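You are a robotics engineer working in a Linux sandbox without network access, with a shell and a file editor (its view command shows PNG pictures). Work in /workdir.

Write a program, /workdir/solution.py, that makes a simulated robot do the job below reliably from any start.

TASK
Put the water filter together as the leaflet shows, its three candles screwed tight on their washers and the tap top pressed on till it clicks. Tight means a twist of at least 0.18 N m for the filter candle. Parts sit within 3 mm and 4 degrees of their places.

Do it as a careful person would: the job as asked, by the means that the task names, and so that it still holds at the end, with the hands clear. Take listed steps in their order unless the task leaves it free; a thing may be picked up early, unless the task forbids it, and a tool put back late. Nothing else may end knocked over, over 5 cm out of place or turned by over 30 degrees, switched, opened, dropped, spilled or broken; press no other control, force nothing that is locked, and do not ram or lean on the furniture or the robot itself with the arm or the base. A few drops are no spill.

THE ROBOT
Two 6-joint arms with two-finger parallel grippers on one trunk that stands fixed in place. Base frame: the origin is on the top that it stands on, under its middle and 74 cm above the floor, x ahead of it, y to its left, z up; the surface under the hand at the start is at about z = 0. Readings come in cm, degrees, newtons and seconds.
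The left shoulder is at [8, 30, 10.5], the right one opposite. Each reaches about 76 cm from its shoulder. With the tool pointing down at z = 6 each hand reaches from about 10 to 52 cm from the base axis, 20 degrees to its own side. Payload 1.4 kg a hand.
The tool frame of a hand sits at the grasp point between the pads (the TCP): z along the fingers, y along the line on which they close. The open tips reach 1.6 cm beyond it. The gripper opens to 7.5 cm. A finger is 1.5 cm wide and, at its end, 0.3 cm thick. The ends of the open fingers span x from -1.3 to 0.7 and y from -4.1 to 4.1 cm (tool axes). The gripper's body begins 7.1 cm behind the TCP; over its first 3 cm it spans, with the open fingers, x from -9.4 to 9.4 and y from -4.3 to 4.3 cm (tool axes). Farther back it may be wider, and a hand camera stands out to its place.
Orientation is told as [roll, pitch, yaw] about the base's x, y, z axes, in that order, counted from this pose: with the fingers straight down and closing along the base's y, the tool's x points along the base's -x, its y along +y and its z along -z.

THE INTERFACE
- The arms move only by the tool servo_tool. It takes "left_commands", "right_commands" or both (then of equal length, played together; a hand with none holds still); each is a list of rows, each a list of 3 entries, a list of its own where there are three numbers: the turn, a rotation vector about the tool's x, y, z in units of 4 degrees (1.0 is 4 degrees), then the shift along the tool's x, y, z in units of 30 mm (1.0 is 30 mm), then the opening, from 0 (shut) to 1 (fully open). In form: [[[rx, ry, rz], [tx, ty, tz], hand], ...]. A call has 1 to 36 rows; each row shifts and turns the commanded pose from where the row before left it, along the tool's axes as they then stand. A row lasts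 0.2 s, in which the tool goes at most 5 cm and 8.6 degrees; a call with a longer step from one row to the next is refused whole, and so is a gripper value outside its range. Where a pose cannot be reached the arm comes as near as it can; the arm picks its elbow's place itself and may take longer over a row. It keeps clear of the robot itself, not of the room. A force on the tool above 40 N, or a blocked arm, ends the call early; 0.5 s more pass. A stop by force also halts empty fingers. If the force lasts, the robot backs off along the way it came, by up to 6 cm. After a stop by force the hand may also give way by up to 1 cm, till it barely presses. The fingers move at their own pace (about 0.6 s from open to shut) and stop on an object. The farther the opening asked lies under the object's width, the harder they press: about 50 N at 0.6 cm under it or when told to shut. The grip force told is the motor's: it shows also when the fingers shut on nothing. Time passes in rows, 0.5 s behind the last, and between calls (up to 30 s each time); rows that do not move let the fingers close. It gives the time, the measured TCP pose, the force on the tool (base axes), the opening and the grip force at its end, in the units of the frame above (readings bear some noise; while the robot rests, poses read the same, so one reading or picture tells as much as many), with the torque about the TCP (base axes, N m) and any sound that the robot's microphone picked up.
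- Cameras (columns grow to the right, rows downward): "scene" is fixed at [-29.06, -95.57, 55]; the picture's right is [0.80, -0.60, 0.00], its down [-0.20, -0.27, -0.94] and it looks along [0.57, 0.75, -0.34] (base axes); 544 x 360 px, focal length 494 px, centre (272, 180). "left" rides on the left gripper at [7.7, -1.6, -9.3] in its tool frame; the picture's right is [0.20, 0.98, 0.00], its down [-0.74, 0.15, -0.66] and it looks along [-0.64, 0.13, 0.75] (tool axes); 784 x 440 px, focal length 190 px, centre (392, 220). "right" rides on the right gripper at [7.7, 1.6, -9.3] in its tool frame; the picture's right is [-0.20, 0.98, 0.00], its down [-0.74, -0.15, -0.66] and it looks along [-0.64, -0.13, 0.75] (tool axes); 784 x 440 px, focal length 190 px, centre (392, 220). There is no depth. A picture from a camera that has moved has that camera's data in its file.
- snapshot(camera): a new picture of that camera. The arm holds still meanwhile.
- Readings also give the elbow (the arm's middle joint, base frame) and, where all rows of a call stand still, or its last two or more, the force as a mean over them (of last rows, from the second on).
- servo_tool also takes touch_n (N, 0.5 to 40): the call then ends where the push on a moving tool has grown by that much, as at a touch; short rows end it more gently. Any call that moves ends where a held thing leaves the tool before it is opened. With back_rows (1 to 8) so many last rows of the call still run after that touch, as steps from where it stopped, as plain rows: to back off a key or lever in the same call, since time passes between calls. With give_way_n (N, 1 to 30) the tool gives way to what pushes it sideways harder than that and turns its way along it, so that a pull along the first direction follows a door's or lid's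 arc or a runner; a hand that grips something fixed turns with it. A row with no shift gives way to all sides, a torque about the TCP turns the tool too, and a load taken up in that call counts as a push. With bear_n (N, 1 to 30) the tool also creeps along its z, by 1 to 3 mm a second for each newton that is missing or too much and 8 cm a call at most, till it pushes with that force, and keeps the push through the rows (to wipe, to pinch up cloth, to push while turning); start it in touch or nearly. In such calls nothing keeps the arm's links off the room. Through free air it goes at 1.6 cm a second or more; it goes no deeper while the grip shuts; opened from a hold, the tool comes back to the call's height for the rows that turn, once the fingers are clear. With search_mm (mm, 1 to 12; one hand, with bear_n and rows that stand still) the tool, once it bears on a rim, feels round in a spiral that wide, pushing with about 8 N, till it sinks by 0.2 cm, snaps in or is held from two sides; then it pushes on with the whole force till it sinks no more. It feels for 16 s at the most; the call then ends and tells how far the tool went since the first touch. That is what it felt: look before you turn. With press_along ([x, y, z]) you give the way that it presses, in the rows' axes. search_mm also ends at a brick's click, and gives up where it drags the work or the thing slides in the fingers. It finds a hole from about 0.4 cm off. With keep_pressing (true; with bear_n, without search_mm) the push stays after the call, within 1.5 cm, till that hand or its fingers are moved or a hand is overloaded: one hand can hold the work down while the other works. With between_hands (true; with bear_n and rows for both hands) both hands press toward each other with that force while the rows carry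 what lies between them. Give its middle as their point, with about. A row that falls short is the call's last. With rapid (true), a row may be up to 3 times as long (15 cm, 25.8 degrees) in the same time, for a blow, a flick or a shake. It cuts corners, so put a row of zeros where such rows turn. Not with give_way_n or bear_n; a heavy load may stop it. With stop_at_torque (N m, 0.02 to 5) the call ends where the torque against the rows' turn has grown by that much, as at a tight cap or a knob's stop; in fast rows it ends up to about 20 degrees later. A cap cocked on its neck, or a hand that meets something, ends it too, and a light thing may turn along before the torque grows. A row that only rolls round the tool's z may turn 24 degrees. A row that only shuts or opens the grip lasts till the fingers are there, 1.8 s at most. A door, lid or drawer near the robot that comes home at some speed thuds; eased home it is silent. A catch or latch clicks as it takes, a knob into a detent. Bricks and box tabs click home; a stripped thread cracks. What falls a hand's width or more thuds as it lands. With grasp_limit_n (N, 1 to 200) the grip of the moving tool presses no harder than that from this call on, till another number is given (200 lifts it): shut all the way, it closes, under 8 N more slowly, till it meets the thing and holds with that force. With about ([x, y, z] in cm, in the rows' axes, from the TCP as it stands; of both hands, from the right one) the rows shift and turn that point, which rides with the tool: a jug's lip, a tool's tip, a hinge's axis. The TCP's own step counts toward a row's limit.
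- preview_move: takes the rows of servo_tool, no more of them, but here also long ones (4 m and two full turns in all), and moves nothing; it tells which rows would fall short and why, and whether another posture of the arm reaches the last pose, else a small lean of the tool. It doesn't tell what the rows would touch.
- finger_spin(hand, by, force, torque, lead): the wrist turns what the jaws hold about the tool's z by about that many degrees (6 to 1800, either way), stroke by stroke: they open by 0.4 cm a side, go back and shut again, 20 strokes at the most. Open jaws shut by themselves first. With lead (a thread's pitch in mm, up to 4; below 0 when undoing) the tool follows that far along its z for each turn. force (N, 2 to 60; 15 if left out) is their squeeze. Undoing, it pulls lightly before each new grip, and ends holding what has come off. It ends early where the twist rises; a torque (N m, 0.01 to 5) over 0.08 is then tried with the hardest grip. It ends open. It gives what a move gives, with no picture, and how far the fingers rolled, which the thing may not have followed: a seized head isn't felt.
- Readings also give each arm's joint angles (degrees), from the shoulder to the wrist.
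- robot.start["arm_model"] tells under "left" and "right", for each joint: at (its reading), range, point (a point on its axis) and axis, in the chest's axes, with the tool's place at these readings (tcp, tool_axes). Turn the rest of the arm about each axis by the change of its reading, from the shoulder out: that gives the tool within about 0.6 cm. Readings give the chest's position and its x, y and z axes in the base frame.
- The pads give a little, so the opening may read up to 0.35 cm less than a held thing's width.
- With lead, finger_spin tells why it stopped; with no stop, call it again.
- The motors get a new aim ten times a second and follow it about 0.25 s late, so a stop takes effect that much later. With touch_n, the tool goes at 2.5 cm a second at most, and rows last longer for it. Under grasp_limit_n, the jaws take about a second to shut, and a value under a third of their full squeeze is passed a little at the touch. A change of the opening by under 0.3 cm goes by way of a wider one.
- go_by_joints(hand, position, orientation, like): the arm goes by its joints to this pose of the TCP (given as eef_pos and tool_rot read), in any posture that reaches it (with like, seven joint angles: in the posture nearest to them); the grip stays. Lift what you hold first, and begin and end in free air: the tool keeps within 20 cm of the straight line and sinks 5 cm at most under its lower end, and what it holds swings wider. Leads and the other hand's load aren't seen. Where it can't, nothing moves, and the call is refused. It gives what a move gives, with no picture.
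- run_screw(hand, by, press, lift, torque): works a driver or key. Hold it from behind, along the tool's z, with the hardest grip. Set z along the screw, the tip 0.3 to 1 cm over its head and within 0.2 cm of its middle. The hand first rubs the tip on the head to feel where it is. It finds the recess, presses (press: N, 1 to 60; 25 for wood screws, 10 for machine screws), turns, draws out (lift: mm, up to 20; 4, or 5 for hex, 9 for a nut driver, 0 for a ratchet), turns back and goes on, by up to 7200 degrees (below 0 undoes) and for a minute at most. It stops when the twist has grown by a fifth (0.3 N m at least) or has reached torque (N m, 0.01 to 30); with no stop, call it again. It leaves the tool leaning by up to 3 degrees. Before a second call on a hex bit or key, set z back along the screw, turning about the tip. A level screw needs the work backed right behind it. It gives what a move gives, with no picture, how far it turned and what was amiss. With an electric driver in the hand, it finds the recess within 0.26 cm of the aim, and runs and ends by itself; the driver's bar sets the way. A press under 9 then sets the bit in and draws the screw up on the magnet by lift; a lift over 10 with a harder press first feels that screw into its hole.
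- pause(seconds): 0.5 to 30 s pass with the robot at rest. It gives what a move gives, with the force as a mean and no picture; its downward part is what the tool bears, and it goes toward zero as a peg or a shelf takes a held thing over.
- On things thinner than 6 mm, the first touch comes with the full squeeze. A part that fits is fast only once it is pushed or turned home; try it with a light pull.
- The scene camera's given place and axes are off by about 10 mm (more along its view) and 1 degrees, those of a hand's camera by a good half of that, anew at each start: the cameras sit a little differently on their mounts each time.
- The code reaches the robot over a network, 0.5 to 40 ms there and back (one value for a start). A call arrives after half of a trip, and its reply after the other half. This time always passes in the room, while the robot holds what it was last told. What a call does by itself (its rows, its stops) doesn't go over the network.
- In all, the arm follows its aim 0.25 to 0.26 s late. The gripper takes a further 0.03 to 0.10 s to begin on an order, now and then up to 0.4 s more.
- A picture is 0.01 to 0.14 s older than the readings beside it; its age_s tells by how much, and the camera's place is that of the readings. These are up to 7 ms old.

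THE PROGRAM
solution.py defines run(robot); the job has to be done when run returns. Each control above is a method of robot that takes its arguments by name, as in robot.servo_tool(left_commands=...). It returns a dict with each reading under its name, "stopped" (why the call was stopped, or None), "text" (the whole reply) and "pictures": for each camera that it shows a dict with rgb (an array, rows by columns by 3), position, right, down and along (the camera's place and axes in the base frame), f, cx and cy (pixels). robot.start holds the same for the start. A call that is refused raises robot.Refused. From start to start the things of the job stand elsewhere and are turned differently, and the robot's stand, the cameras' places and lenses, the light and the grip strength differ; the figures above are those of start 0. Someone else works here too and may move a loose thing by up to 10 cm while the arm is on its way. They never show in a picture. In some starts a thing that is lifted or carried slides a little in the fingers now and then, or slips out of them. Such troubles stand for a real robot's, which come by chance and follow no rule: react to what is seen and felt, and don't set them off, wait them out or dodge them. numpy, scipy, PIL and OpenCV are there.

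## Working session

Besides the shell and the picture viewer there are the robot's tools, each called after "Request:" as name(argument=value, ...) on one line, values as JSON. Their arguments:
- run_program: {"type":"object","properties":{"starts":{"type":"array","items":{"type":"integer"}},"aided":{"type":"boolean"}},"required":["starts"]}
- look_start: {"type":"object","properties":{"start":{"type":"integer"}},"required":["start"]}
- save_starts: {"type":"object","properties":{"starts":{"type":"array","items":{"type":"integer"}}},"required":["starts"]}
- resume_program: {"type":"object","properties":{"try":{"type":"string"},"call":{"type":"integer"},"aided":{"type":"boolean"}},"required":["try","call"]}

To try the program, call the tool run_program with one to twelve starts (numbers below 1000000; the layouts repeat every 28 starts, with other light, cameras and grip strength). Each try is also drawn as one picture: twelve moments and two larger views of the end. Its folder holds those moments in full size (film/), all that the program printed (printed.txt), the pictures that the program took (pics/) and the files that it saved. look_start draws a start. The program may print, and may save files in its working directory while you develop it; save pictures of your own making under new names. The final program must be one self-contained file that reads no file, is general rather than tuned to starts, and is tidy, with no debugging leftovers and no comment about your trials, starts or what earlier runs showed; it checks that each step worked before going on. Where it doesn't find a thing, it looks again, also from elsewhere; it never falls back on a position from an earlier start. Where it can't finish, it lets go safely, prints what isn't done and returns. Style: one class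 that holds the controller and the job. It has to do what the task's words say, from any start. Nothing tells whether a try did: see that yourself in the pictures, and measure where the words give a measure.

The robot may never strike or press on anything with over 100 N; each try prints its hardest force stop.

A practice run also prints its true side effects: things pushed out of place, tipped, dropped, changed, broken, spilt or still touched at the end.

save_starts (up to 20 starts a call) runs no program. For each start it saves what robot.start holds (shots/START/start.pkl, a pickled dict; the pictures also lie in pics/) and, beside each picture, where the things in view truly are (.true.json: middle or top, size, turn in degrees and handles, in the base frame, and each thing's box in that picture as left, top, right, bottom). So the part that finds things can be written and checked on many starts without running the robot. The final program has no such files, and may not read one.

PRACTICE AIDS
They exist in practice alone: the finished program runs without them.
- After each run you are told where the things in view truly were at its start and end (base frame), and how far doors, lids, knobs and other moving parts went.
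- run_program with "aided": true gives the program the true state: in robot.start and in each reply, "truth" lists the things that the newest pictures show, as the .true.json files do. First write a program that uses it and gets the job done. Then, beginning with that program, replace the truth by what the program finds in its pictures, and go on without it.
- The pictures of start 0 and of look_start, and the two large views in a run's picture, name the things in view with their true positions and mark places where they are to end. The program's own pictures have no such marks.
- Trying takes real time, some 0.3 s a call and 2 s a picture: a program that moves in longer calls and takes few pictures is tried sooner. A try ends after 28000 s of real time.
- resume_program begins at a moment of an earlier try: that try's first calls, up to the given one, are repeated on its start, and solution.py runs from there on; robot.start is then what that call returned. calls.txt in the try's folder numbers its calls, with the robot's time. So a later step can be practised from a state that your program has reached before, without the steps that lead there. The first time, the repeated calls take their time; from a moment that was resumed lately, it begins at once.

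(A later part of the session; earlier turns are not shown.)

Request:
run_program(starts=[160,161,162,163,164,165,166,167,168,169,170,171], aided=false)

```text
start 160: the program ran to its end; ended at 877 s after 575 calls; force stops 1, the hardest at 40 N; side effects: none; picture: runs/062_start160/film.png
truly, at the start (base frame, cm): water filter base middle [39.7, 5.0, 8.8], turned -90.0 degrees; tap seal middle [50.0, 23.2, 1.3], turned 111.0 degrees; candle deck middle [28.5, 35.3, 2.1], turned -1.0 degrees; sealing washer middle [14.4, 10.0, 0.4], turned -13.0 degrees; sealing washer middle [22.7, -0.2, 0.4], turned -74.0 degrees; sealing washer middle [23.7, -11.3, 0.4], turned -36.0 degrees; upper tank middle [56.5, 36.1, 5.6], turned -169.0 degrees; filter lid middle [23.9, -24.4, 1.4], turned -88.0 degrees; strainer cup middle [49.6, -11.9, 1.4], turned -104.0 degrees; filler cap middle [47.8, -24.5, 1.5], turned -21.0 degrees; tap top middle [45.3, 18.7, 1.6], turned -15.0 degrees; filter candle middle [15.6, -3.2, 4.2], turned 101.0 degrees; filter candle middle [13.6, 21.6, 4.2], turned -71.0 degrees; filter candle middle [33.7, 19.3, 4.2], turned -176.0 degrees; idli mould middle [46.5, -42.3, 2.1], turned -110.0 degrees; idli mould middle [30.0, -43.3, 2.1], turned -55.0 degrees
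truly, at the end (base frame, cm): water filter base middle [39.5, 5.9, 8.8], turned -98.0 degrees; candle deck middle [42.1, 5.5, 17.4], turned -98.0 degrees; upper tank middle [41.4, 5.6, 22.0], turned 145.0 degrees; filter lid middle [41.4, 5.7, 28.3], turned -48.0 degrees; strainer cup middle [41.5, 5.6, 29.3], turned -88.0 degrees; filler cap middle [41.5, 5.6, 31.5], turned 46.0 degrees; filter candle middle [43.9, 8.9, 21.4], turned 123.0 degrees; filter candle middle [37.1, 6.2, 21.4], turned -139.0 degrees; filter candle middle [42.8, 1.7, 21.4], turned 145.0 degrees; idli mould middle [30.0, -43.3, 2.1], turned -55.0 degrees; idli mould middle [27.9, -59.0, 2.1], turned -90.0 degrees; idli mould middle [46.5, -42.3, 2.1], turned -110.0 degrees; steamer hood middle [51.0, -60.0, 8.8], turned -90.0 degrees
Setback: the cap needs another grip.
The water filter is put together; its candles are tight at 0.28, 0.30, 0.32 N m.

start 161: the program ran to its end; ended at 883 s after 570 calls; force stops 0; side effects: none; picture: runs/062_start161/film.png
truly, at the start (base frame, cm): water filter base middle [32.3, 10.4, 8.8], turned -91.0 degrees; tap seal middle [22.5, -2.3, 1.3], turned 177.0 degrees; candle deck middle [28.8, 37.9, 2.1], turned -85.0 degrees; sealing washer middle [12.7, -10.0, 0.4], turned -10.0 degrees; sealing washer middle [9.5, 6.3, 0.4], turned 44.0 degrees; sealing washer middle [10.7, -3.2, 0.4], turned -160.0 degrees; upper tank middle [51.1, 36.5, 5.6], turned -15.0 degrees; filter lid middle [25.5, -20.5, 1.4], turned -90.0 degrees; strainer cup middle [40.8, -5.5, 1.4], turned -87.0 degrees; filler cap middle [43.9, -20.1, 1.5], turned -14.0 degrees; tap top middle [16.6, -2.3, 1.6], turned 159.0 degrees; filter candle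 middle [14.2, 17.3, 4.2], turned 151.0 degrees; filter candle middle [1.1, 11.8, 4.2], turned -151.0 degrees; idli mould middle [41.5, -37.3, 2.1], turned -110.0 degrees; idli mould middle [25.0, -38.3, 2.1], turned -55.0 degrees; steamer hood middle [46.0, -55.0, 8.8], turned -90.0 degrees
truly, at the end (base frame, cm): water filter base middle [32.2, 10.8, 8.8], turned -94.0 degrees; candle deck middle [33.5, 9.9, 17.4], turned 145.0 degrees; sealing washer middle [36.4, 14.1, 16.8], turned 63.0 degrees; upper tank middle [34.1, 10.7, 22.0], turned -53.0 degrees; filter lid middle [34.1, 10.8, 28.3], turned -61.0 degrees; strainer cup middle [34.1, 10.7, 29.3], turned -66.0 degrees; filler cap middle [34.1, 10.7, 31.5], turned 31.0 degrees; tap top middle [21.9, 11.6, 8.7], turned -167.0 degrees; filter candle middle [29.8, 11.0, 21.4], turned -139.0 degrees; filter candle middle [36.4, 14.1, 21.4], turned -135.0 degrees; idli mould middle [25.0, -38.3, 2.1], turned -55.0 degrees; idli mould middle [22.9, -54.0, 2.1], turned -90.0 degrees; steamer hood middle [46.0, -55.0, 8.8], turned -90.0 degrees; idli mould middle [41.5, -37.3, 2.1], turned -110.0 degrees; post knob middle [18.0, -67.0, 1.1], turned -90.0 degrees
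Setback: no free path for the left hand.
The water filter is put together; its candles are tight at 0.32, 0.42, 0.43 N m.

start 162: the program ran to its end; ended at 875 s after 569 calls; force stops 0; side effects: none; picture: runs/062_start162/film.png
truly, at the start (base frame, cm): water filter base middle [36.0, 12.5, 8.8], turned -91.0 degrees; tap seal middle [26.3, -1.8, 1.3], turned 72.0 degrees; candle deck middle [27.6, 39.6, 2.1], turned -179.0 degrees; sealing washer middle [19.3, -7.1, 0.4], turned 44.0 degrees; sealing washer middle [6.8, 5.6, 0.4], turned -175.0 degrees; sealing washer middle [17.1, 2.5, 0.4], turned -27.0 degrees; upper tank middle [49.0, 35.1, 5.6], turned 104.0 degrees; filter lid middle [25.5, -20.5, 1.4], turned -90.0 degrees; strainer cup middle [42.1, -7.5, 1.4], turned -38.0 degrees; filler cap middle [41.4, -19.7, 1.5], turned -102.0 degrees; tap top middle [9.8, -13.0, 1.6], turned 39.0 degrees; filter candle middle [15.0, 24.5, 4.2], turned -66.0 degrees; filter candle middle [57.2, 18.8, 4.2], turned 139.0 degrees; filter candle middle [15.8, 10.5, 4.2], turned -16.0 degrees; idli mould middle [41.5, -37.3, 2.1], turned -110.0 degrees; idli mould middle [25.0, -38.3, 2.1], turned -55.0 degrees
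truly, at the end (base frame, cm): water filter base middle [36.1, 13.5, 8.8], turned -98.0 degrees; candle deck middle [37.3, 12.5, 17.4], turned 141.0 degrees; upper tank middle [37.9, 13.2, 22.0], turned 69.0 degrees; filter lid middle [38.0, 13.1, 28.3], turned -54.0 degrees; strainer cup middle [38.0, 13.1, 29.3], turned -52.0 degrees; filler cap middle [38.1, 13.1, 31.5], turned -80.0 degrees; tap top middle [25.8, 14.9, 8.7], turned 124.0 degrees; filter candle middle [33.7, 13.8, 21.4], turned -141.0 degrees; filter candle middle [39.4, 9.3, 21.4], turned 118.0 degrees; idli mould middle [25.0, -38.3, 2.1], turned -55.0 degrees; idli mould middle [22.9, -54.0, 2.1], turned -90.0 degrees; steamer hood middle [46.0, -55.0, 8.8], turned -90.0 degrees; idli mould middle [41.5, -37.3, 2.1], turned -110.0 degrees; post knob middle [18.0, -67.0, 1.1], turned -90.0 degrees
Setback: the tap top is not where it was.
Setback: the deck has slipped out of the fingers.
Setback: the left hand was held up.
The water filter is put together; its candles are tight at 0.32, 0.28, 0.29 N m.

start 163: the program ran to its end; ended at 888 s after 607 calls; force stops 0; side effects: none; picture: runs/062_start163/film.png
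truly, at the start (base frame, cm): water filter base middle [39.7, 15.0, 8.8], turned -90.0 degrees; tap seal middle [54.6, 5.5, 1.3], turned 156.0 degrees; candle deck middle [32.9, 44.5, 2.1], turned -90.0 degrees; sealing washer middle [17.2, 3.9, 0.4], turned 138.0 degrees; sealing washer middle [19.9, 19.2, 0.4], turned 51.0 degrees; sealing washer middle [30.0, -2.2, 0.4], turned -5.0 degrees; upper tank middle [53.6, 37.5, 5.6], turned -97.0 degrees; filter lid middle [31.8, -15.4, 1.4], turned -90.0 degrees; strainer cup middle [50.2, -3.2, 1.4], turned -90.0 degrees; filler cap middle [50.5, -14.4, 1.5], turned -93.0 degrees; tap top middle [11.7, -13.0, 1.6], turned 151.0 degrees; filter candle middle [32.2, 30.3, 4.2], turned 161.0 degrees; filter candle middle [60.6, 23.3, 4.2], turned -109.0 degrees; idli mould middle [46.5, -32.3, 2.1], turned -110.0 degrees; idli mould middle [30.0, -33.3, 2.1], turned -55.0 degrees; steamer hood middle [51.0, -50.0, 8.8], turned -90.0 degrees
truly, at the end (base frame, cm): water filter base middle [39.0, 17.6, 8.8], turned -113.0 degrees; candle deck middle [41.6, 16.5, 17.4], turned -113.0 degrees; upper tank middle [40.8, 16.8, 22.0], turned -125.0 degrees; filter lid middle [40.8, 16.9, 28.3], turned -58.0 degrees; strainer cup middle [40.9, 16.9, 29.3], turned -102.0 degrees; filler cap middle [40.9, 16.9, 31.5], turned -70.0 degrees; tap top middle [29.5, 21.7, 8.7], turned -169.0 degrees; filter candle middle [36.9, 18.5, 21.4], turned -53.0 degrees; filter candle middle [41.2, 12.7, 21.4], turned 98.0 degrees; filter candle middle [44.1, 19.4, 21.4], turned -132.0 degrees; idli mould middle [27.9, -49.0, 2.1], turned -90.0 degrees; idli mould middle [30.0, -33.3, 2.1], turned -55.0 degrees; post knob middle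 [23.0, -62.0, 1.1], turned -90.0 degrees; steamer hood middle [51.0, -50.0, 8.8], turned -90.0 degrees; steamer dish middle [37.5, -66.0, 7.9], turned -90.0 degrees; idli mould middle [46.5, -32.3, 2.1], turned -110.0 degrees
Setback: the tap top does not click.
Setback: the washer is not where it was.
The water filter is put together; its candles are tight at 0.37, 0.52, 0.33 N m.

start 164: the program ran to its end; ended at 843 s after 556 calls; force stops 0; side effects: none; picture: runs/062_start164/film.png
truly, at the start (base frame, cm): water filter base middle [35.5, 4.2, 8.8], turned -96.0 degrees; tap seal middle [53.0, -22.4, 1.3], turned -109.0 degrees; candle deck middle [31.9, 35.2, 2.1], turned 94.0 degrees; sealing washer middle [17.1, -2.6, 0.4], turned 98.0 degrees; sealing washer middle [33.4, 20.8, 0.4], turned 166.0 degrees; sealing washer middle [23.4, -10.9, 0.4], turned 124.0 degrees; upper tank middle [54.5, 30.3, 5.6], turned 27.0 degrees; filter lid middle [30.5, -25.5, 1.4], turned -90.0 degrees; strainer cup middle [45.3, -13.1, 1.4], turned -103.0 degrees; filler cap middle [44.2, -24.4, 1.5], turned -1.0 degrees; tap top middle [56.2, 12.1, 1.6], turned 81.0 degrees; filter candle middle [18.2, -18.8, 4.2], turned 4.0 degrees; filter candle middle [14.9, 16.5, 4.2], turned 123.0 degrees; filter candle middle [13.7, 8.4, 4.2], turned 76.0 degrees; idli mould middle [46.5, -42.3, 2.1], turned -110.0 degrees; idli mould middle [30.0, -43.3, 2.1], turned -55.0 degrees
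truly, at the end (base frame, cm): water filter base middle [35.2, 5.4, 8.8], turned -106.0 degrees; candle deck middle [36.8, 5.8, 17.4], turned 13.0 degrees; upper tank middle [37.1, 4.9, 22.0], turned -15.0 degrees; filter lid middle [37.1, 4.9, 28.3], turned -58.0 degrees; strainer cup middle [37.2, 4.9, 29.3], turned -83.0 degrees; filler cap middle [37.1, 4.8, 31.5], turned 38.0 degrees; tap top middle [25.3, 8.3, 8.7], turned 77.0 degrees; filter candle middle [38.0, 0.8, 21.4], turned 20.0 degrees; filter candle middle [33.0, 6.1, 21.4], turned 85.0 degrees; filter candle middle [40.0, 7.8, 21.4], turned 132.0 degrees; idli mould middle [30.0, -43.3, 2.1], turned -55.0 degrees; idli mould middle [27.9, -59.0, 2.1], turned -90.0 degrees; steamer hood middle [51.0, -60.0, 8.8], turned -90.0 degrees; idli mould middle [46.5, -42.3, 2.1], turned -110.0 degrees
The water filter is put together; its candles are tight at 0.38, 0.34, 0.34 N m.

start 165: the program ran to its end; ended at 871 s after 568 calls; force stops 0; side effects: none; picture: runs/062_start165/film.png
truly, at the start (base frame, cm): water filter base middle [41.6, 5.8, 8.8], turned -94.0 degrees; tap seal middle [59.2, 10.4, 1.3], turned -77.0 degrees; candle deck middle [24.0, 37.2, 2.1], turned -168.0 degrees; sealing washer middle [6.2, -11.3, 0.4], turned -155.0 degrees; sealing washer middle [24.8, -2.6, 0.4], turned 51.0 degrees; sealing washer middle [17.0, -12.5, 0.4], turned -64.0 degrees; upper tank middle [59.8, 31.1, 5.6], turned -128.0 degrees; filter lid middle [30.5, -25.5, 1.4], turned -90.0 degrees; strainer cup middle [35.9, -11.3, 1.4], turned -92.0 degrees; filler cap middle [49.1, -23.9, 1.5], turned -91.0 degrees; tap top middle [22.7, -10.2, 1.6], turned -96.0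 degrees; filter candle middle [15.9, 21.1, 4.2], turned -129.0 degrees; filter candle middle [33.5, 20.6, 4.2], turned 107.0 degrees; filter candle middle [22.7, 6.4, 4.2], turned -83.0 degrees; idli mould middle [46.5, -42.3, 2.1], turned -110.0 degrees; idli mould middle [30.0, -43.3, 2.1], turned -55.0 degrees
truly, at the end (base frame, cm): water filter base middle [41.7, 6.5, 8.8], turned -99.0 degrees; candle deck middle [43.2, 7.0, 17.4], turned 20.0 degrees; upper tank middle [43.5, 6.1, 22.0], turned -164.0 degrees; filter lid middle [43.5, 6.1, 28.3], turned -59.0 degrees; strainer cup middle [43.5, 6.1, 29.3], turned -70.0 degrees; filler cap middle [43.5, 6.0, 31.5], turned -24.0 degrees; tap top middle [31.5, 8.1, 8.7], turned -59.0 degrees; filter candle middle [39.4, 6.9, 21.4], turned 179.0 degrees; filter candle middle [46.2, 9.4, 21.4], turned -80.0 degrees; idli mould middle [30.0, -43.3, 2.1], turned -55.0 degrees; idli mould middle [27.9, -59.0, 2.1], turned -90.0 degrees; idli mould middle [46.5, -42.3, 2.1], turned -110.0 degrees; steamer hood middle [51.0, -60.0, 8.8], turned -90.0 degrees
The water filter is put together; its candles are tight at 0.39, 0.29, 0.33 N m.

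start 166: the program ran to its end; ended at 863 s after 555 calls; force stops 0; side effects: none; picture: runs/062_start166/film.png
truly, at the start (base frame, cm): water filter base middle [40.4, 14.7, 8.8], turned -88.0 degrees; candle deck middle [31.3, 45.4, 2.1], turned -92.0 degrees; sealing washer middle [19.7, 1.2, 0.4], turned -141.0 degrees; sealing washer middle [17.5, 10.0, 0.4], turned -56.0 degrees; sealing washer middle [18.3, 19.3, 0.4], turned -92.0 degrees; upper tank middle [55.2, 42.8, 5.6], turned 146.0 degrees; filter lid middle [31.8, -14.9, 1.4], turned -93.0 degrees; strainer cup middle [46.8, -1.6, 1.4], turned 83.0 degrees; filler cap middle [48.4, -13.5, 1.5], turned -81.0 degrees; tap top middle [13.0, -7.0, 1.6], turned -9.0 degrees; filter candle middle [16.6, 27.5, 4.2], turned 33.0 degrees; filter candle middle [37.1, 29.6, 4.2], turned -107.0 degrees; filter candle middle [6.9, 6.7, 4.2], turned -175.0 degrees; idli mould middle [46.5, -32.3, 2.1], turned -110.0 degrees; idli mould middle [30.0, -33.3, 2.1], turned -55.0 degrees; steamer hood middle [51.0, -50.0, 8.8], turned -90.0 degrees
truly, at the end (base frame, cm): water filter base middle [40.3, 15.6, 8.8], turned -96.0 degrees; candle deck middle [43.0, 15.3, 17.4], turned -97.0 degrees; upper tank middle [42.2, 15.4, 22.0], turned 103.0 degrees; filter lid middle [42.2, 15.3, 28.3], turned -64.0 degrees; strainer cup middle [42.1, 15.3, 29.3], turned 66.0 degrees; filler cap middle [42.1, 15.4, 31.5], turned -61.0 degrees; tap top middle [30.0, 16.8, 8.7], turned 87.0 degrees; filter candle middle [37.9, 15.9, 21.4], turned -61.0 degrees; filter candle middle [43.8, 11.6, 21.4], turned -156.0 degrees; filter candle middle [44.6, 18.8, 21.4], turned -78.0 degrees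; idli mould middle [27.9, -49.0, 2.1], turned -90.0 degrees; idli mould middle [30.0, -33.3, 2.1], turned -55.0 degrees; steamer hood middle [51.0, -50.0, 8.8], turned -90.0 degrees; steamer dish middle [37.5, -66.0, 7.9], turned -90.0 degrees; peg block middle [23.2, -71.0, 0.8], turned -90.0 degrees
The water filter is put together; its candles are tight at 0.39, 0.42, 0.36 N m.

start 167: the program ran to its end; ended at 877 s after 560 calls; force stops 0; side effects: none; picture: runs/062_start167/film.png
truly, at the start (base frame, cm): water filter base middle [39.7, 5.0, 8.8], turned -90.0 degrees; tap seal middle [54.8, -27.9, 1.3], turned 21.0 degrees; candle deck middle [31.3, 33.9, 2.1], turned -83.0 degrees; sealing washer middle [13.4, 18.8, 0.4], turned 50.0 degrees; sealing washer middle [21.3, 15.8, 0.4], turned 134.0 degrees; sealing washer middle [30.5, -8.4, 0.4], turned -122.0 degrees; upper tank middle [56.3, 29.7, 5.6], turned 150.0 degrees; filter lid middle [30.5, -25.5, 1.4], turned -90.0 degrees; strainer cup middle [42.5, -10.6, 1.4], turned -109.0 degrees; filler cap middle [45.9, -23.4, 1.5], turned 72.0 degrees; filter candle middle [23.0, 4.4, 4.2], turned 78.0 degrees; filter candle middle [18.7, -10.9, 4.2], turned 176.0 degrees; filter candle middle [35.2, 19.2, 4.2], turned 117.0 degrees; idli mould middle [46.5, -42.3, 2.1], turned -110.0 degrees; idli mould middle [30.0, -43.3, 2.1], turned -55.0 degrees; water filter leaflet middle [66.8, -16.0, 13.3], turned -90.0 degrees
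truly, at the end (base frame, cm): water filter base middle [39.1, 5.8, 8.8], turned -100.0 degrees; candle deck middle [41.8, 5.3, 17.4], turned -101.0 degrees; upper tank middle [41.0, 5.4, 22.0], turned 115.0 degrees; filter lid middle [41.0, 5.5, 28.3], turned -52.0 degrees; strainer cup middle [41.1, 5.4, 29.3], turned -134.0 degrees; filler cap middle [41.0, 5.5, 31.5], turned 105.0 degrees; tap top middle [28.9, 7.6, 8.7], turned -90.0 degrees; filter candle middle [42.3, 1.5, 21.4], turned 77.0 degrees; filter candle middle [43.6, 8.6, 21.4], turned -165.0 degrees; filter candle middle [36.8, 6.2, 21.4], turned 105.0 degrees; idli mould middle [30.0, -43.3, 2.1], turned -55.0 degrees; idli mould middle [27.9, -59.0, 2.1], turned -90.0 degrees; idli mould middle [46.5, -42.3, 2.1], turned -110.0 degrees; steamer hood middle [51.0, -60.0, 8.8], turned -90.0 degrees; post knob middle [23.0, -72.0, 1.1], turned -90.0 degrees
Setback: the right hand did not arrive (out of reach).
The water filter is put together; its candles are tight at 0.36, 0.29, 0.32 N m.

start 168: the program ran to its end; ended at 822 s after 548 calls; force stops 0; side effects: none; picture: runs/062_start168/film.png
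truly, at the start (base frame, cm): water filter base middle [39.7, 5.0, 8.8], turned -90.0 degrees; candle deck middle [33.4, 37.1, 2.1], turned 26.0 degrees; sealing washer middle [31.2, -11.0, 0.4], turned 179.0 degrees; sealing washer middle [11.5, 5.6, 0.4], turned 3.0 degrees; sealing washer middle [15.1, -2.4, 0.4], turned -176.0 degrees; upper tank middle [58.7, 30.9, 5.6], turned -97.0 degrees; filter lid middle [30.5, -25.5, 1.4], turned -90.0 degrees; strainer cup middle [47.4, -11.7, 1.4], turned 20.0 degrees; filler cap middle [46.6, -24.1, 1.5], turned -148.0 degrees; tap top middle [20.7, -4.2, 1.6], turned 163.0 degrees; filter candle middle [26.1, 19.4, 4.2], turned -81.0 degrees; filter candle middle [21.0, 8.3, 4.2], turned -37.0 degrees; filter candle middle [12.6, -11.6, 4.2], turned 104.0 degrees; idli mould middle [46.5, -42.3, 2.1], turned -110.0 degrees; idli mould middle [30.0, -43.3, 2.1], turned -55.0 degrees; water filter leaflet middle [66.9, -19.4, 13.3], turned -89.0 degrees
truly, at the end (base frame, cm): water filter base middle [39.6, 5.7, 8.8], turned -96.0 degrees; candle deck middle [41.0, 6.3, 17.4], turned 23.0 degrees; upper tank middle [41.5, 5.5, 22.0], turned -131.0 degrees; filter lid middle [41.6, 5.5, 28.3], turned -46.0 degrees; strainer cup middle [41.6, 5.4, 29.3], turned -13.0 degrees; filler cap middle [41.6, 5.4, 31.5], turned -114.0 degrees; filter candle middle [37.2, 6.0, 21.4], turned -130.0 degrees; filter candle middle [43.9, 8.9, 21.4], turned -8.0 degrees; filter candle middle [43.0, 1.6, 21.4], turned 138.0 degrees; idli mould middle [30.0, -43.3, 2.1], turned -55.0 degrees; idli mould middle [27.9, -59.0, 2.1], turned -90.0 degrees; idli mould middle [46.5, -42.3, 2.1], turned -110.0 degrees; steamer hood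 middle [51.0, -60.0, 8.8], turned -90.0 degrees; post knob middle [23.0, -72.0, 1.1], turned -90.0 degrees
The water filter is put together; its candles are tight at 0.31, 0.35, 0.30 N m.

start 169: the program ran to its end; ended at 840 s after 547 calls; force stops 0; side effects: none; picture: runs/062_start169/film.png
truly, at the start (base frame, cm): water filter base middle [36.8, 40.2, 8.8], turned -87.0 degrees; tap seal middle [19.7, 51.1, 1.3], turned 103.0 degrees; candle deck middle [31.7, 70.6, 2.1], turned -82.0 degrees; sealing washer middle [17.6, 22.4, 0.4], turned 89.0 degrees; sealing washer middle [35.4, 55.9, 0.4], turned -24.0 degrees; sealing washer middle [18.1, 38.3, 0.4], turned -37.0 degrees; upper tank middle [59.3, 60.7, 5.6], turned -94.0 degrees; filter lid middle [21.6, 9.6, 1.4], turned -90.0 degrees; strainer cup middle [40.2, 19.4, 1.4], turned 16.0 degrees; filler cap middle [42.5, 7.9, 1.5], turned 91.0 degrees; tap top middle [17.2, 32.0, 1.6], turned 13.0 degrees; filter candle middle [8.0, 60.9, 4.2], turned -34.0 degrees; filter candle middle [24.8, 23.4, 4.2], turned 168.0 degrees; filter candle middle [5.1, 45.1, 4.2], turned 18.0 degrees; idli mould middle [22.9, -24.0, 2.1], turned -90.0 degrees; steamer dish middle [32.5, -41.0, 7.9], turned -90.0 degrees
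truly, at the end (base frame, cm): water filter base middle [35.4, 41.3, 8.8], turned -102.0 degrees; candle deck middle [38.0, 40.8, 17.4], turned -102.0 degrees; upper tank middle [37.3, 41.0, 22.0], turned -105.0 degrees; filter lid middle [37.2, 41.0, 28.3], turned -4.0 degrees; strainer cup middle [37.3, 41.0, 29.3], turned 46.0 degrees; filler cap middle [37.2, 41.0, 31.5], turned 138.0 degrees; filter candle middle [38.5, 37.0, 21.4], turned -126.0 degrees; filter candle middle [33.1, 41.9, 21.4], turned -109.0 degrees; steamer dish middle [32.5, -41.0, 7.9], turned -90.0 degrees; idli middle [21.2, -58.7, 1.5], turned -90.0 degrees; idli middle [29.0, -58.7, 1.5], turned -90.0 degrees; idli mould middle [22.9, -24.0, 2.1], turned -90.0 degrees; steamer hood middle [46.0, -25.0, 8.8], turned -90.0 degrees; idli middle [36.8, -58.7, 1.5], turned -90.0 degrees; idli middle [29.0, -66.5, 1.5], turned -90.0 degrees; steel platter middle [29.0, -66.5, 0.6], turned -90.0 degrees
The water filter is put together; its candles are tight at 0.29, 0.36, 0.27 N m.

start 170: the program ran to its end; ended at 856 s after 564 calls; force stops 0; side effects: none; picture: runs/062_start170/film.png
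truly, at the start (base frame, cm): water filter base middle [40.8, 13.5, 8.8], turned -90.0 degrees; tap seal middle [24.7, 16.9, 1.3], turned -59.0 degrees; candle deck middle [25.6, 45.6, 2.1], turned 52.0 degrees; sealing washer middle [24.2, 12.3, 0.4], turned -87.0 degrees; sealing washer middle [20.4, 6.1, 0.4], turned 11.0 degrees; sealing washer middle [24.4, 26.7, 0.4], turned -73.0 degrees; upper tank middle [59.9, 35.5, 5.6], turned -86.0 degrees; filter lid middle [32.1, -13.1, 1.4], turned -89.0 degrees; strainer cup middle [49.3, -2.4, 1.4], turned -85.0 degrees; filler cap middle [49.1, -13.1, 1.5], turned -97.0 degrees; tap top middle [41.4, -0.1, 1.6], turned -86.0 degrees; filter candle middle [13.2, 11.4, 4.2], turned 79.0 degrees; filter candle middle [33.5, 28.0, 4.2], turned -104.0 degrees; filter candle middle [12.7, -10.0, 4.2], turned -61.0 degrees; idli mould middle [46.5, -32.3, 2.1], turned -110.0 degrees; idli mould middle [30.0, -33.3, 2.1], turned -55.0 degrees
truly, at the end (base frame, cm): water filter base middle [40.2, 14.8, 8.8], turned -102.0 degrees; candle deck middle [41.7, 15.2, 17.4], turned 18.0 degrees; upper tank middle [42.0, 14.4, 22.0], turned -105.0 degrees; filter lid middle [41.9, 14.4, 28.3], turned -62.0 degrees; strainer cup middle [42.0, 14.3, 29.3], turned -118.0 degrees; filler cap middle [41.9, 14.3, 31.5], turned -89.0 degrees; tap top middle [30.0, 16.9, 8.7], turned -122.0 degrees; filter candle middle [37.8, 15.3, 21.4], turned 68.0 degrees; filter candle middle [43.2, 10.4, 21.4], turned -161.0 degrees; filter candle middle [44.8, 17.5, 21.4], turned -14.0 degrees; post knob middle [23.0, -62.0, 1.1], turned -90.0 degrees; steamer hood middle [51.0, -50.0, 8.8], turned -90.0 degrees; idli mould middle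 [46.5, -32.3, 2.1], turned -110.0 degrees; steamer dish middle [37.5, -66.0, 7.9], turned -90.0 degrees; peg block middle [23.2, -71.0, 0.8], turned -90.0 degrees
Setback: the candle has slipped out of the fingers.
The water filter is put together; its candles are tight at 0.33, 0.35, 0.32 N m.

start 171: the program ran to its end; ended at 838 s after 554 calls; force stops 0; side effects: none; picture: runs/062_start171/film.png
truly, at the start (base frame, cm): water filter base middle [39.1, 12.3, 8.8], turned -88.0 degrees; tap seal middle [18.5, 5.9, 1.3], turned 77.0 degrees; candle deck middle [29.5, 44.6, 2.1], turned -114.0 degrees; sealing washer middle [19.9, 17.1, 0.4], turned -174.0 degrees; sealing washer middle [30.1, -13.9, 0.4], turned -74.0 degrees; sealing washer middle [31.2, -4.8, 0.4], turned -76.0 degrees; upper tank middle [60.8, 35.2, 5.6], turned 74.0 degrees; filter lid middle [18.0, -12.9, 1.4], turned 90.0 degrees; strainer cup middle [49.1, -4.2, 1.4], turned -11.0 degrees; filler cap middle [50.8, -16.7, 1.5], turned -82.0 degrees; tap top middle [13.0, 1.1, 1.6], turned 110.0 degrees; filter candle middle [11.6, 14.9, 4.2], turned -104.0 degrees; filter candle middle [31.3, 26.9, 4.2], turned -102.0 degrees; filter candle middle [19.0, 25.4, 4.2], turned -122.0 degrees; idli mould middle [46.5, -32.3, 2.1], turned -110.0 degrees; idli mould middle [30.0, -33.3, 2.1], turned -55.0 degrees
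truly, at the end (base frame, cm): water filter base middle [38.6, 13.2, 8.8], turned -99.0 degrees; candle deck middle [39.9, 12.3, 17.4], turned 141.0 degrees; upper tank middle [40.5, 12.9, 22.0], turned 32.0 degrees; filter lid middle [40.5, 12.9, 28.3], turned 142.0 degrees; strainer cup middle [40.6, 12.9, 29.3], turned -56.0 degrees; filler cap middle [40.7, 12.9, 31.5], turned -76.0 degrees; tap top middle [28.4, 14.8, 8.7], turned 161.0 degrees; filter candle middle [43.1, 16.2, 21.4], turned -121.0 degrees; filter candle middle [41.9, 9.0, 21.4], turned -176.0 degrees; filter candle middle [36.3, 13.6, 21.4], turned -165.0 degrees; idli mould middle [27.9, -49.0, 2.1], turned -90.0 degrees; idli mould middle [30.0, -33.3, 2.1], turned -55.0 degrees; steamer hood middle [51.0, -50.0, 8.8], turned -90.0 degrees; idli mould middle [46.5, -32.3, 2.1], turned -110.0 degrees; steamer dish middle [37.5, -66.0, 7.9], turned -90.0 degrees; peg block middle [23.2, -71.0, 0.8], turned -90.0 degrees
The water filter is put together; its candles are tight at 0.28, 0.32, 0.33 N m.
```

View /workdir/runs/062_start163/film.png

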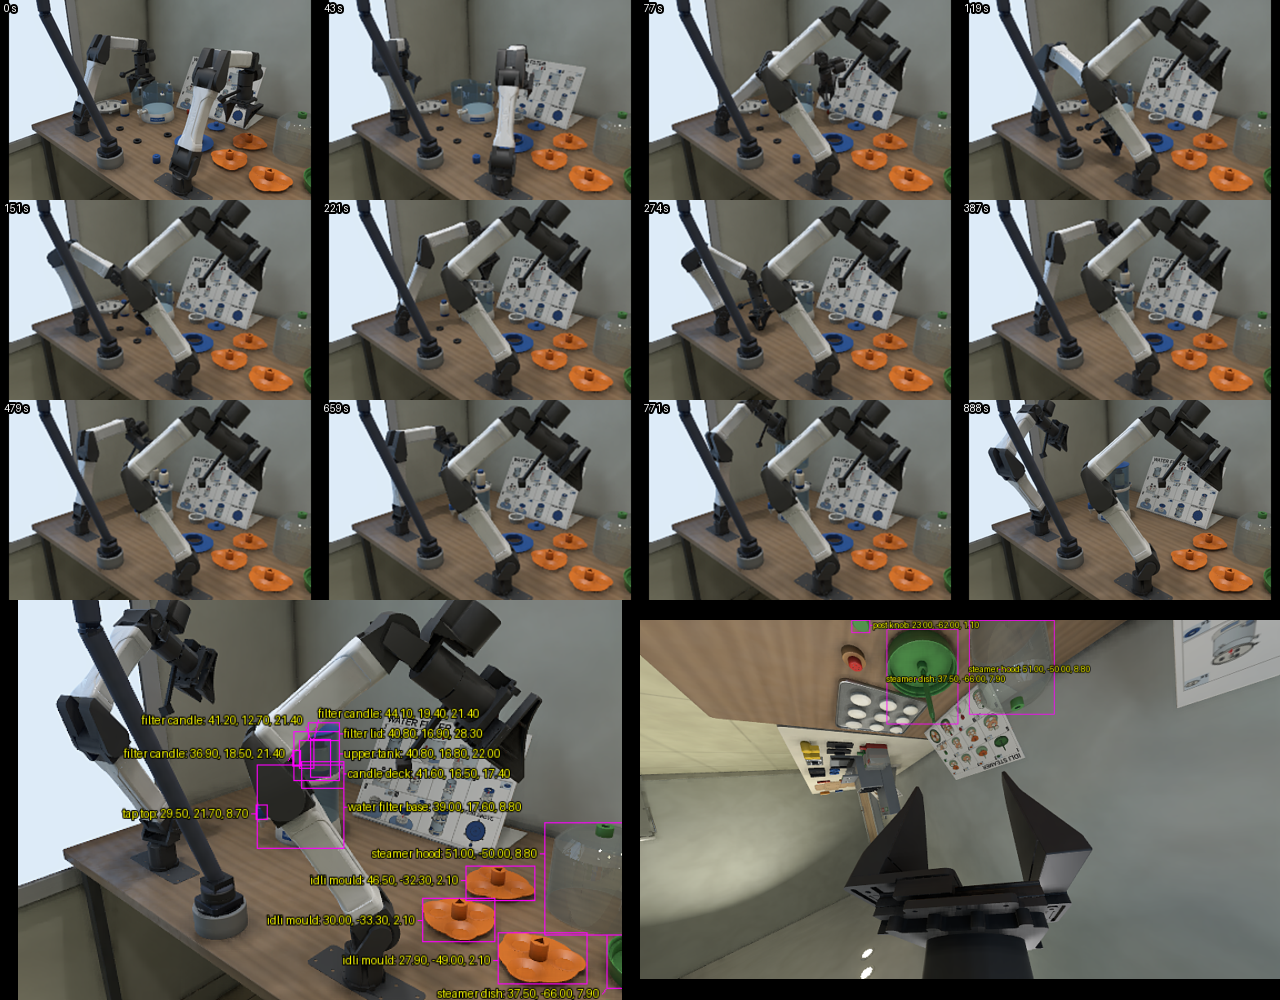

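```bash
cd /workdir; ls src dev | head -80; wc -l src/*; grep -n "def " solution.py | sed -n 1,200p
```

```text
dev:
_e.py
_q.py
aims.py
armov.py
armpics.py
ba.py
body.pkl
calls.py
cand.py
cast.py
col.py
det.py
det2.py
det3.py
det4.py
dump.py
ed.py
endoff.py
err.py
err2.py
errs.py
finger.py
fit0.py
harness.py
held.py
k.py
kin.py
layouts.py
layouts2.py
lib.py
lk.py
mc.py
mc2.py
mkq.py
mnt.py
mnt2.py
mounts.pkl
msgs.py
n.sh
ov.py
plans.py
rect.py
refind.py
rp.py
rq.py
s.sh
seatz.py
shapes0.py
sheet.py
slips.py
spin.py
study.pkl
sv.py
t1.py
t10.py
t11.py
t12.py
t13.py
t14.py
t15.py
t16.py
t17.py
t18.py
t19.py
t2.py
t20.py
t21.py
t22.py
t23.py
t24.py
t25.py
t26.py
t27.py
t28.py
t29.py
t3.py
t4.py
t40.py
t41.py
   215 src/a_geometry.py
   187 src/b_parts.py
   291 src/c_vision.py
   148 src/d_class.py
   341 src/e_seeing.py
   374 src/f_moving.py
   193 src/g_planning.py
   204 src/h_handling.py
    91 src/i_screwing.py
   151 src/j_job.py
  2195 total
22:def turn(axis, degrees):
31:def shift(x, y, z):
37:def as_pose(motion):
43:def as_motion(T):
47:def between(start, end, length, degrees):
54:def adjoint(T):
60:def apply(T, points):
64:def unit(v):
68:def heading(v):
72:def lean(T):
77:def grid(*axes):
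81:def spread(shifts, degrees):
102:def shoulder(hand):
106:def tool_pose(yaw, tilt):
111:def link_frames(hand, q):
120:def joint_angles(hand, T):
135:def joint_margin(q):
142:def travel(start, end):
147:def passing_distances(nodes, q):
156:def joint_twists(frames):
163:def joint_error_terms(hand, q, slack):
178:def finger_pieces(gap):
180:    def section(z, thick):
188:def beads(start, end, count):
193:def hand_spheres(hand, gap):
226:def lathe(profile, at=(0, 0, 0), axis=(0, 0, 1)):
235:def three(radius):
296:def bounding_ball(kind):
302:def lies(T):
306:def stands(T):
310:def squared(T):
315:def middle(kind, T):
319:def on_table(kind, poses):
326:def rests(kind):
331:def on_level(kind, T, shifts, degrees):
337:def solids(kind, T):
347:def part_spheres(kind):
355:def make_hold(radius, low, width, play, skew=0, ahead=0.0):
383:def grip_pose(hold, tilt, side=1, roll=0):
390:def cant_worth(kind, cant):
395:def make_seat(on, place):
399:def stances(hold, leaning):
410:def tone(rgb):
416:def project(view, points):
420:def rays_through(view, camera, pixels):
424:def sample(image, pixels, border=cv2.BORDER_REPLICATE):
429:def unhidden(view, pixels):
434:def opened(mask, size):
439:def sharpness(way, height):
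444:def band_normals(bands):
449:def band_hits(bands, eye, rays):
465:def render(view, camera, scene, pixels):
496:def outline(bands, eye):
530:def expected_edges(view, camera, kind, T, others):
562:def group_edges(view, camera, group, T, others):
571:def pixel_motions(view, M, points):
578:def edge_strength(view, pixels, normals, jumps, half=1.2):
586:def edge_offsets(view, pixels, edges, reach):
601:def coarse_motion(view, M, edges, prior):
618:def fit_edges(view, M, edges_at, prior):
650:def explains_better(loose, plain, held):
658:def best_turn(view, camera, kind, T, others):
674:def finger_edges(view, mount, gap):
701:    def __init__(self, message, gravity=1, regrip=False):
718:    def __init__(self, robot):
743:    def read_pose(self, hand):
747:    def true_frames(self, hand, q, slack=0):
755:    def joints_for(self, hand, T):
763:    def locate(self, node):
778:    def pose(self, node):
781:    def relative(self, node, origin):
786:    def learn(self, J, matrix, vector):
798:    def loosen(self, node, covariance):
801:    def put(self, part, parent, pose, covariance):
807:    def attach(self, part, parent):
814:    def take_reading(self, reply, hand, path):
828:    def new_part(self, kind):
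840:    def all_of(self, kind):
845:    def make_view(self, hand, picture):
866:    def mask_robot(self, view):
886:    def scene(self, *without):
889:    def find_mount(self, view):
894:        def fit_from(guess):
904:    def fit_part(self, view, part, doubt=0, riders=()):
934:    def slid_in(self, part, T):
938:    def colour_share(self, view, camera, kind, T, others):
954:    def mishap(self, part):
962:    def follow_part(self, view, part):
977:    def follow_stack(self, view, base):
988:    def whole(self, part):
992:    def look(self, hand, picture=None):
1013:    def colour_masks(self, view):
1035:    def from_above(self, view, camera, image, cells, height):
1039:    def likely_places(self, view, masks, mark):
1060:    def try_rest(self, view, part, centre, rest, shifts, degrees=6):
1068:    def try_place(self, view, part, place, fallen):
1086:    def convinces(self, fit, kind):
1092:    def adopt(self, part, fit):
1098:    def lost(self, kind):
1101:    def detect(self, view):
1132:    def scan(self, hand, picture=None):
1144:    def map_room(self):
1178:    def arm_spheres(self, hand, q, with_hand=True, gap=None):
1187:    def clearance(self, hand, q, gap=None, load=None, ignore=(), fine=0.0):
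1227:    def load(self, hand):
1231:    def vias(self, hand, ends):
1248:    def route(self, hand, goal, spare):
1253:        def roomy(qs):
1257:        def blocked(a, b):
1287:    def play(self, hand, poses, **options):
1313:    def grips(self, hand):
1317:    def go(self, hand, goal):
1336:    def line(self, hand, goal, step=1.0):
1342:    def slide(self, hand, goal, step=1.0, **options):
1345:    def settle(self, hand, goal, within=1.3):
1351:    def insist_on_arrival(self, hand, goal, within):
1358:    def learn_trailing(self, hand):
1364:    def set_gap(self, hand, gap, **options):
1368:    def clear_of(self, hand, T, distance):
1378:    def rise(self, hand, height):
1388:    def stations(self, hand, spots):
1396:    def visit(self, options):
1407:    def look_for(self, wanted, hands=SIDES):
1435:    def survey(self):
1452:    def unseen(self):
1461:    def search(self, kind):
1474:    def hidden(self, part, eyes):
1482:    def viewpoints(self, hand, part, sideways):
1500:    def inspect(self, hand, part, sideways=False):
1506:    def viewing_hand(self, part):
1511:    def study(self, part):
1537:    def is_parked(self, hand):
1540:    def busy_hand(self):
1543:    def park(self, hand):
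1550:    def ease(self, hand, part, hold, tools, rises):
1564:    def grip_eases(self, hand, part, T, rises, leaning=False):
1578:    def pick_eases(self, hand, part):
1582:    def rises(self, part, on):
1586:    def best_grip(self, hand, part, picks, places, turned=None):
1597:    def side_plan(self, part):
1610:    def lying_seat(self, hand, part):
1621:        def onward():
1633:    def seat_eases(self, hand, part, seat):
1641:    def direct_plan(self, part, seat):
1647:    def free_spots(self, part):
1658:    def supposing(self, part, T, question):
1665:    def relay_plan(self, part, worth):
1679:    def drag_plan(self, worth):
1691:        def onward():
1708:    def easing_move(self, part, seat):
1710:        def access():
1724:    def turn_seat(self, hand, part, seat):
1743:    def confirm(self, hand, *parts):
1754:    def come_near(self, hand, goal, *parts):
1764:    def pick(self, plan):
1769:        def tool(up):
1794:    def centre_in_fingers(self, part):
1802:    def seat_pose(self, seat, up=0.0):
1805:    def off_seat(self, part, seat):
1809:    def hover(self, hand, part, seat):
1814:    def line_up(self, hand, part, seat, up):
1823:    def lower(self, hand, part, seat, up, wiggle=0.0):
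1835:    def insert(self, hand, part, seat):
1854:    def press_till_click(self, hand, part, seat):
1862:    def release(self, hand, part, seat):
1874:    def draw_back(self, hand):
1877:    def loosen_stack(self, by):
1881:    def sits_right(self, hand, part, seat):
1900:    def lose(self, part):
1906:    def drag(self, plan):
1925:    def set_down(self, hand, part, spot=None):
1943:    def best_stroke(self, hand, candle):
1954:    def last_yaw(self, stroke, candle):
1963:    def swing(self, stroke, candle, start, end, sink=0.0, **options):
1973:    def tighten(self, stroke, candle, yaw, last):
1985:    def screw(self, candle):
1991:        def tool():
2019:    def screw_down(self, candle):
2032:    def centred(self, kind, on):
2039:    def next_seat(self, kind):
2047:    def holder(self):
2050:    def fetch(self, kind, seat):
2073:    def place(self, kind):
2093:    def fit(self, kind):
2105:    def recover(self, kind, afresh):
2121:    def shun_stumbles(self):
2128:    def persist(self, kind, step, *arguments):
2142:    def park_both(self):
2146:    def withdraw(self):
2159:    def assemble(self):
2173:def run(robot):
```

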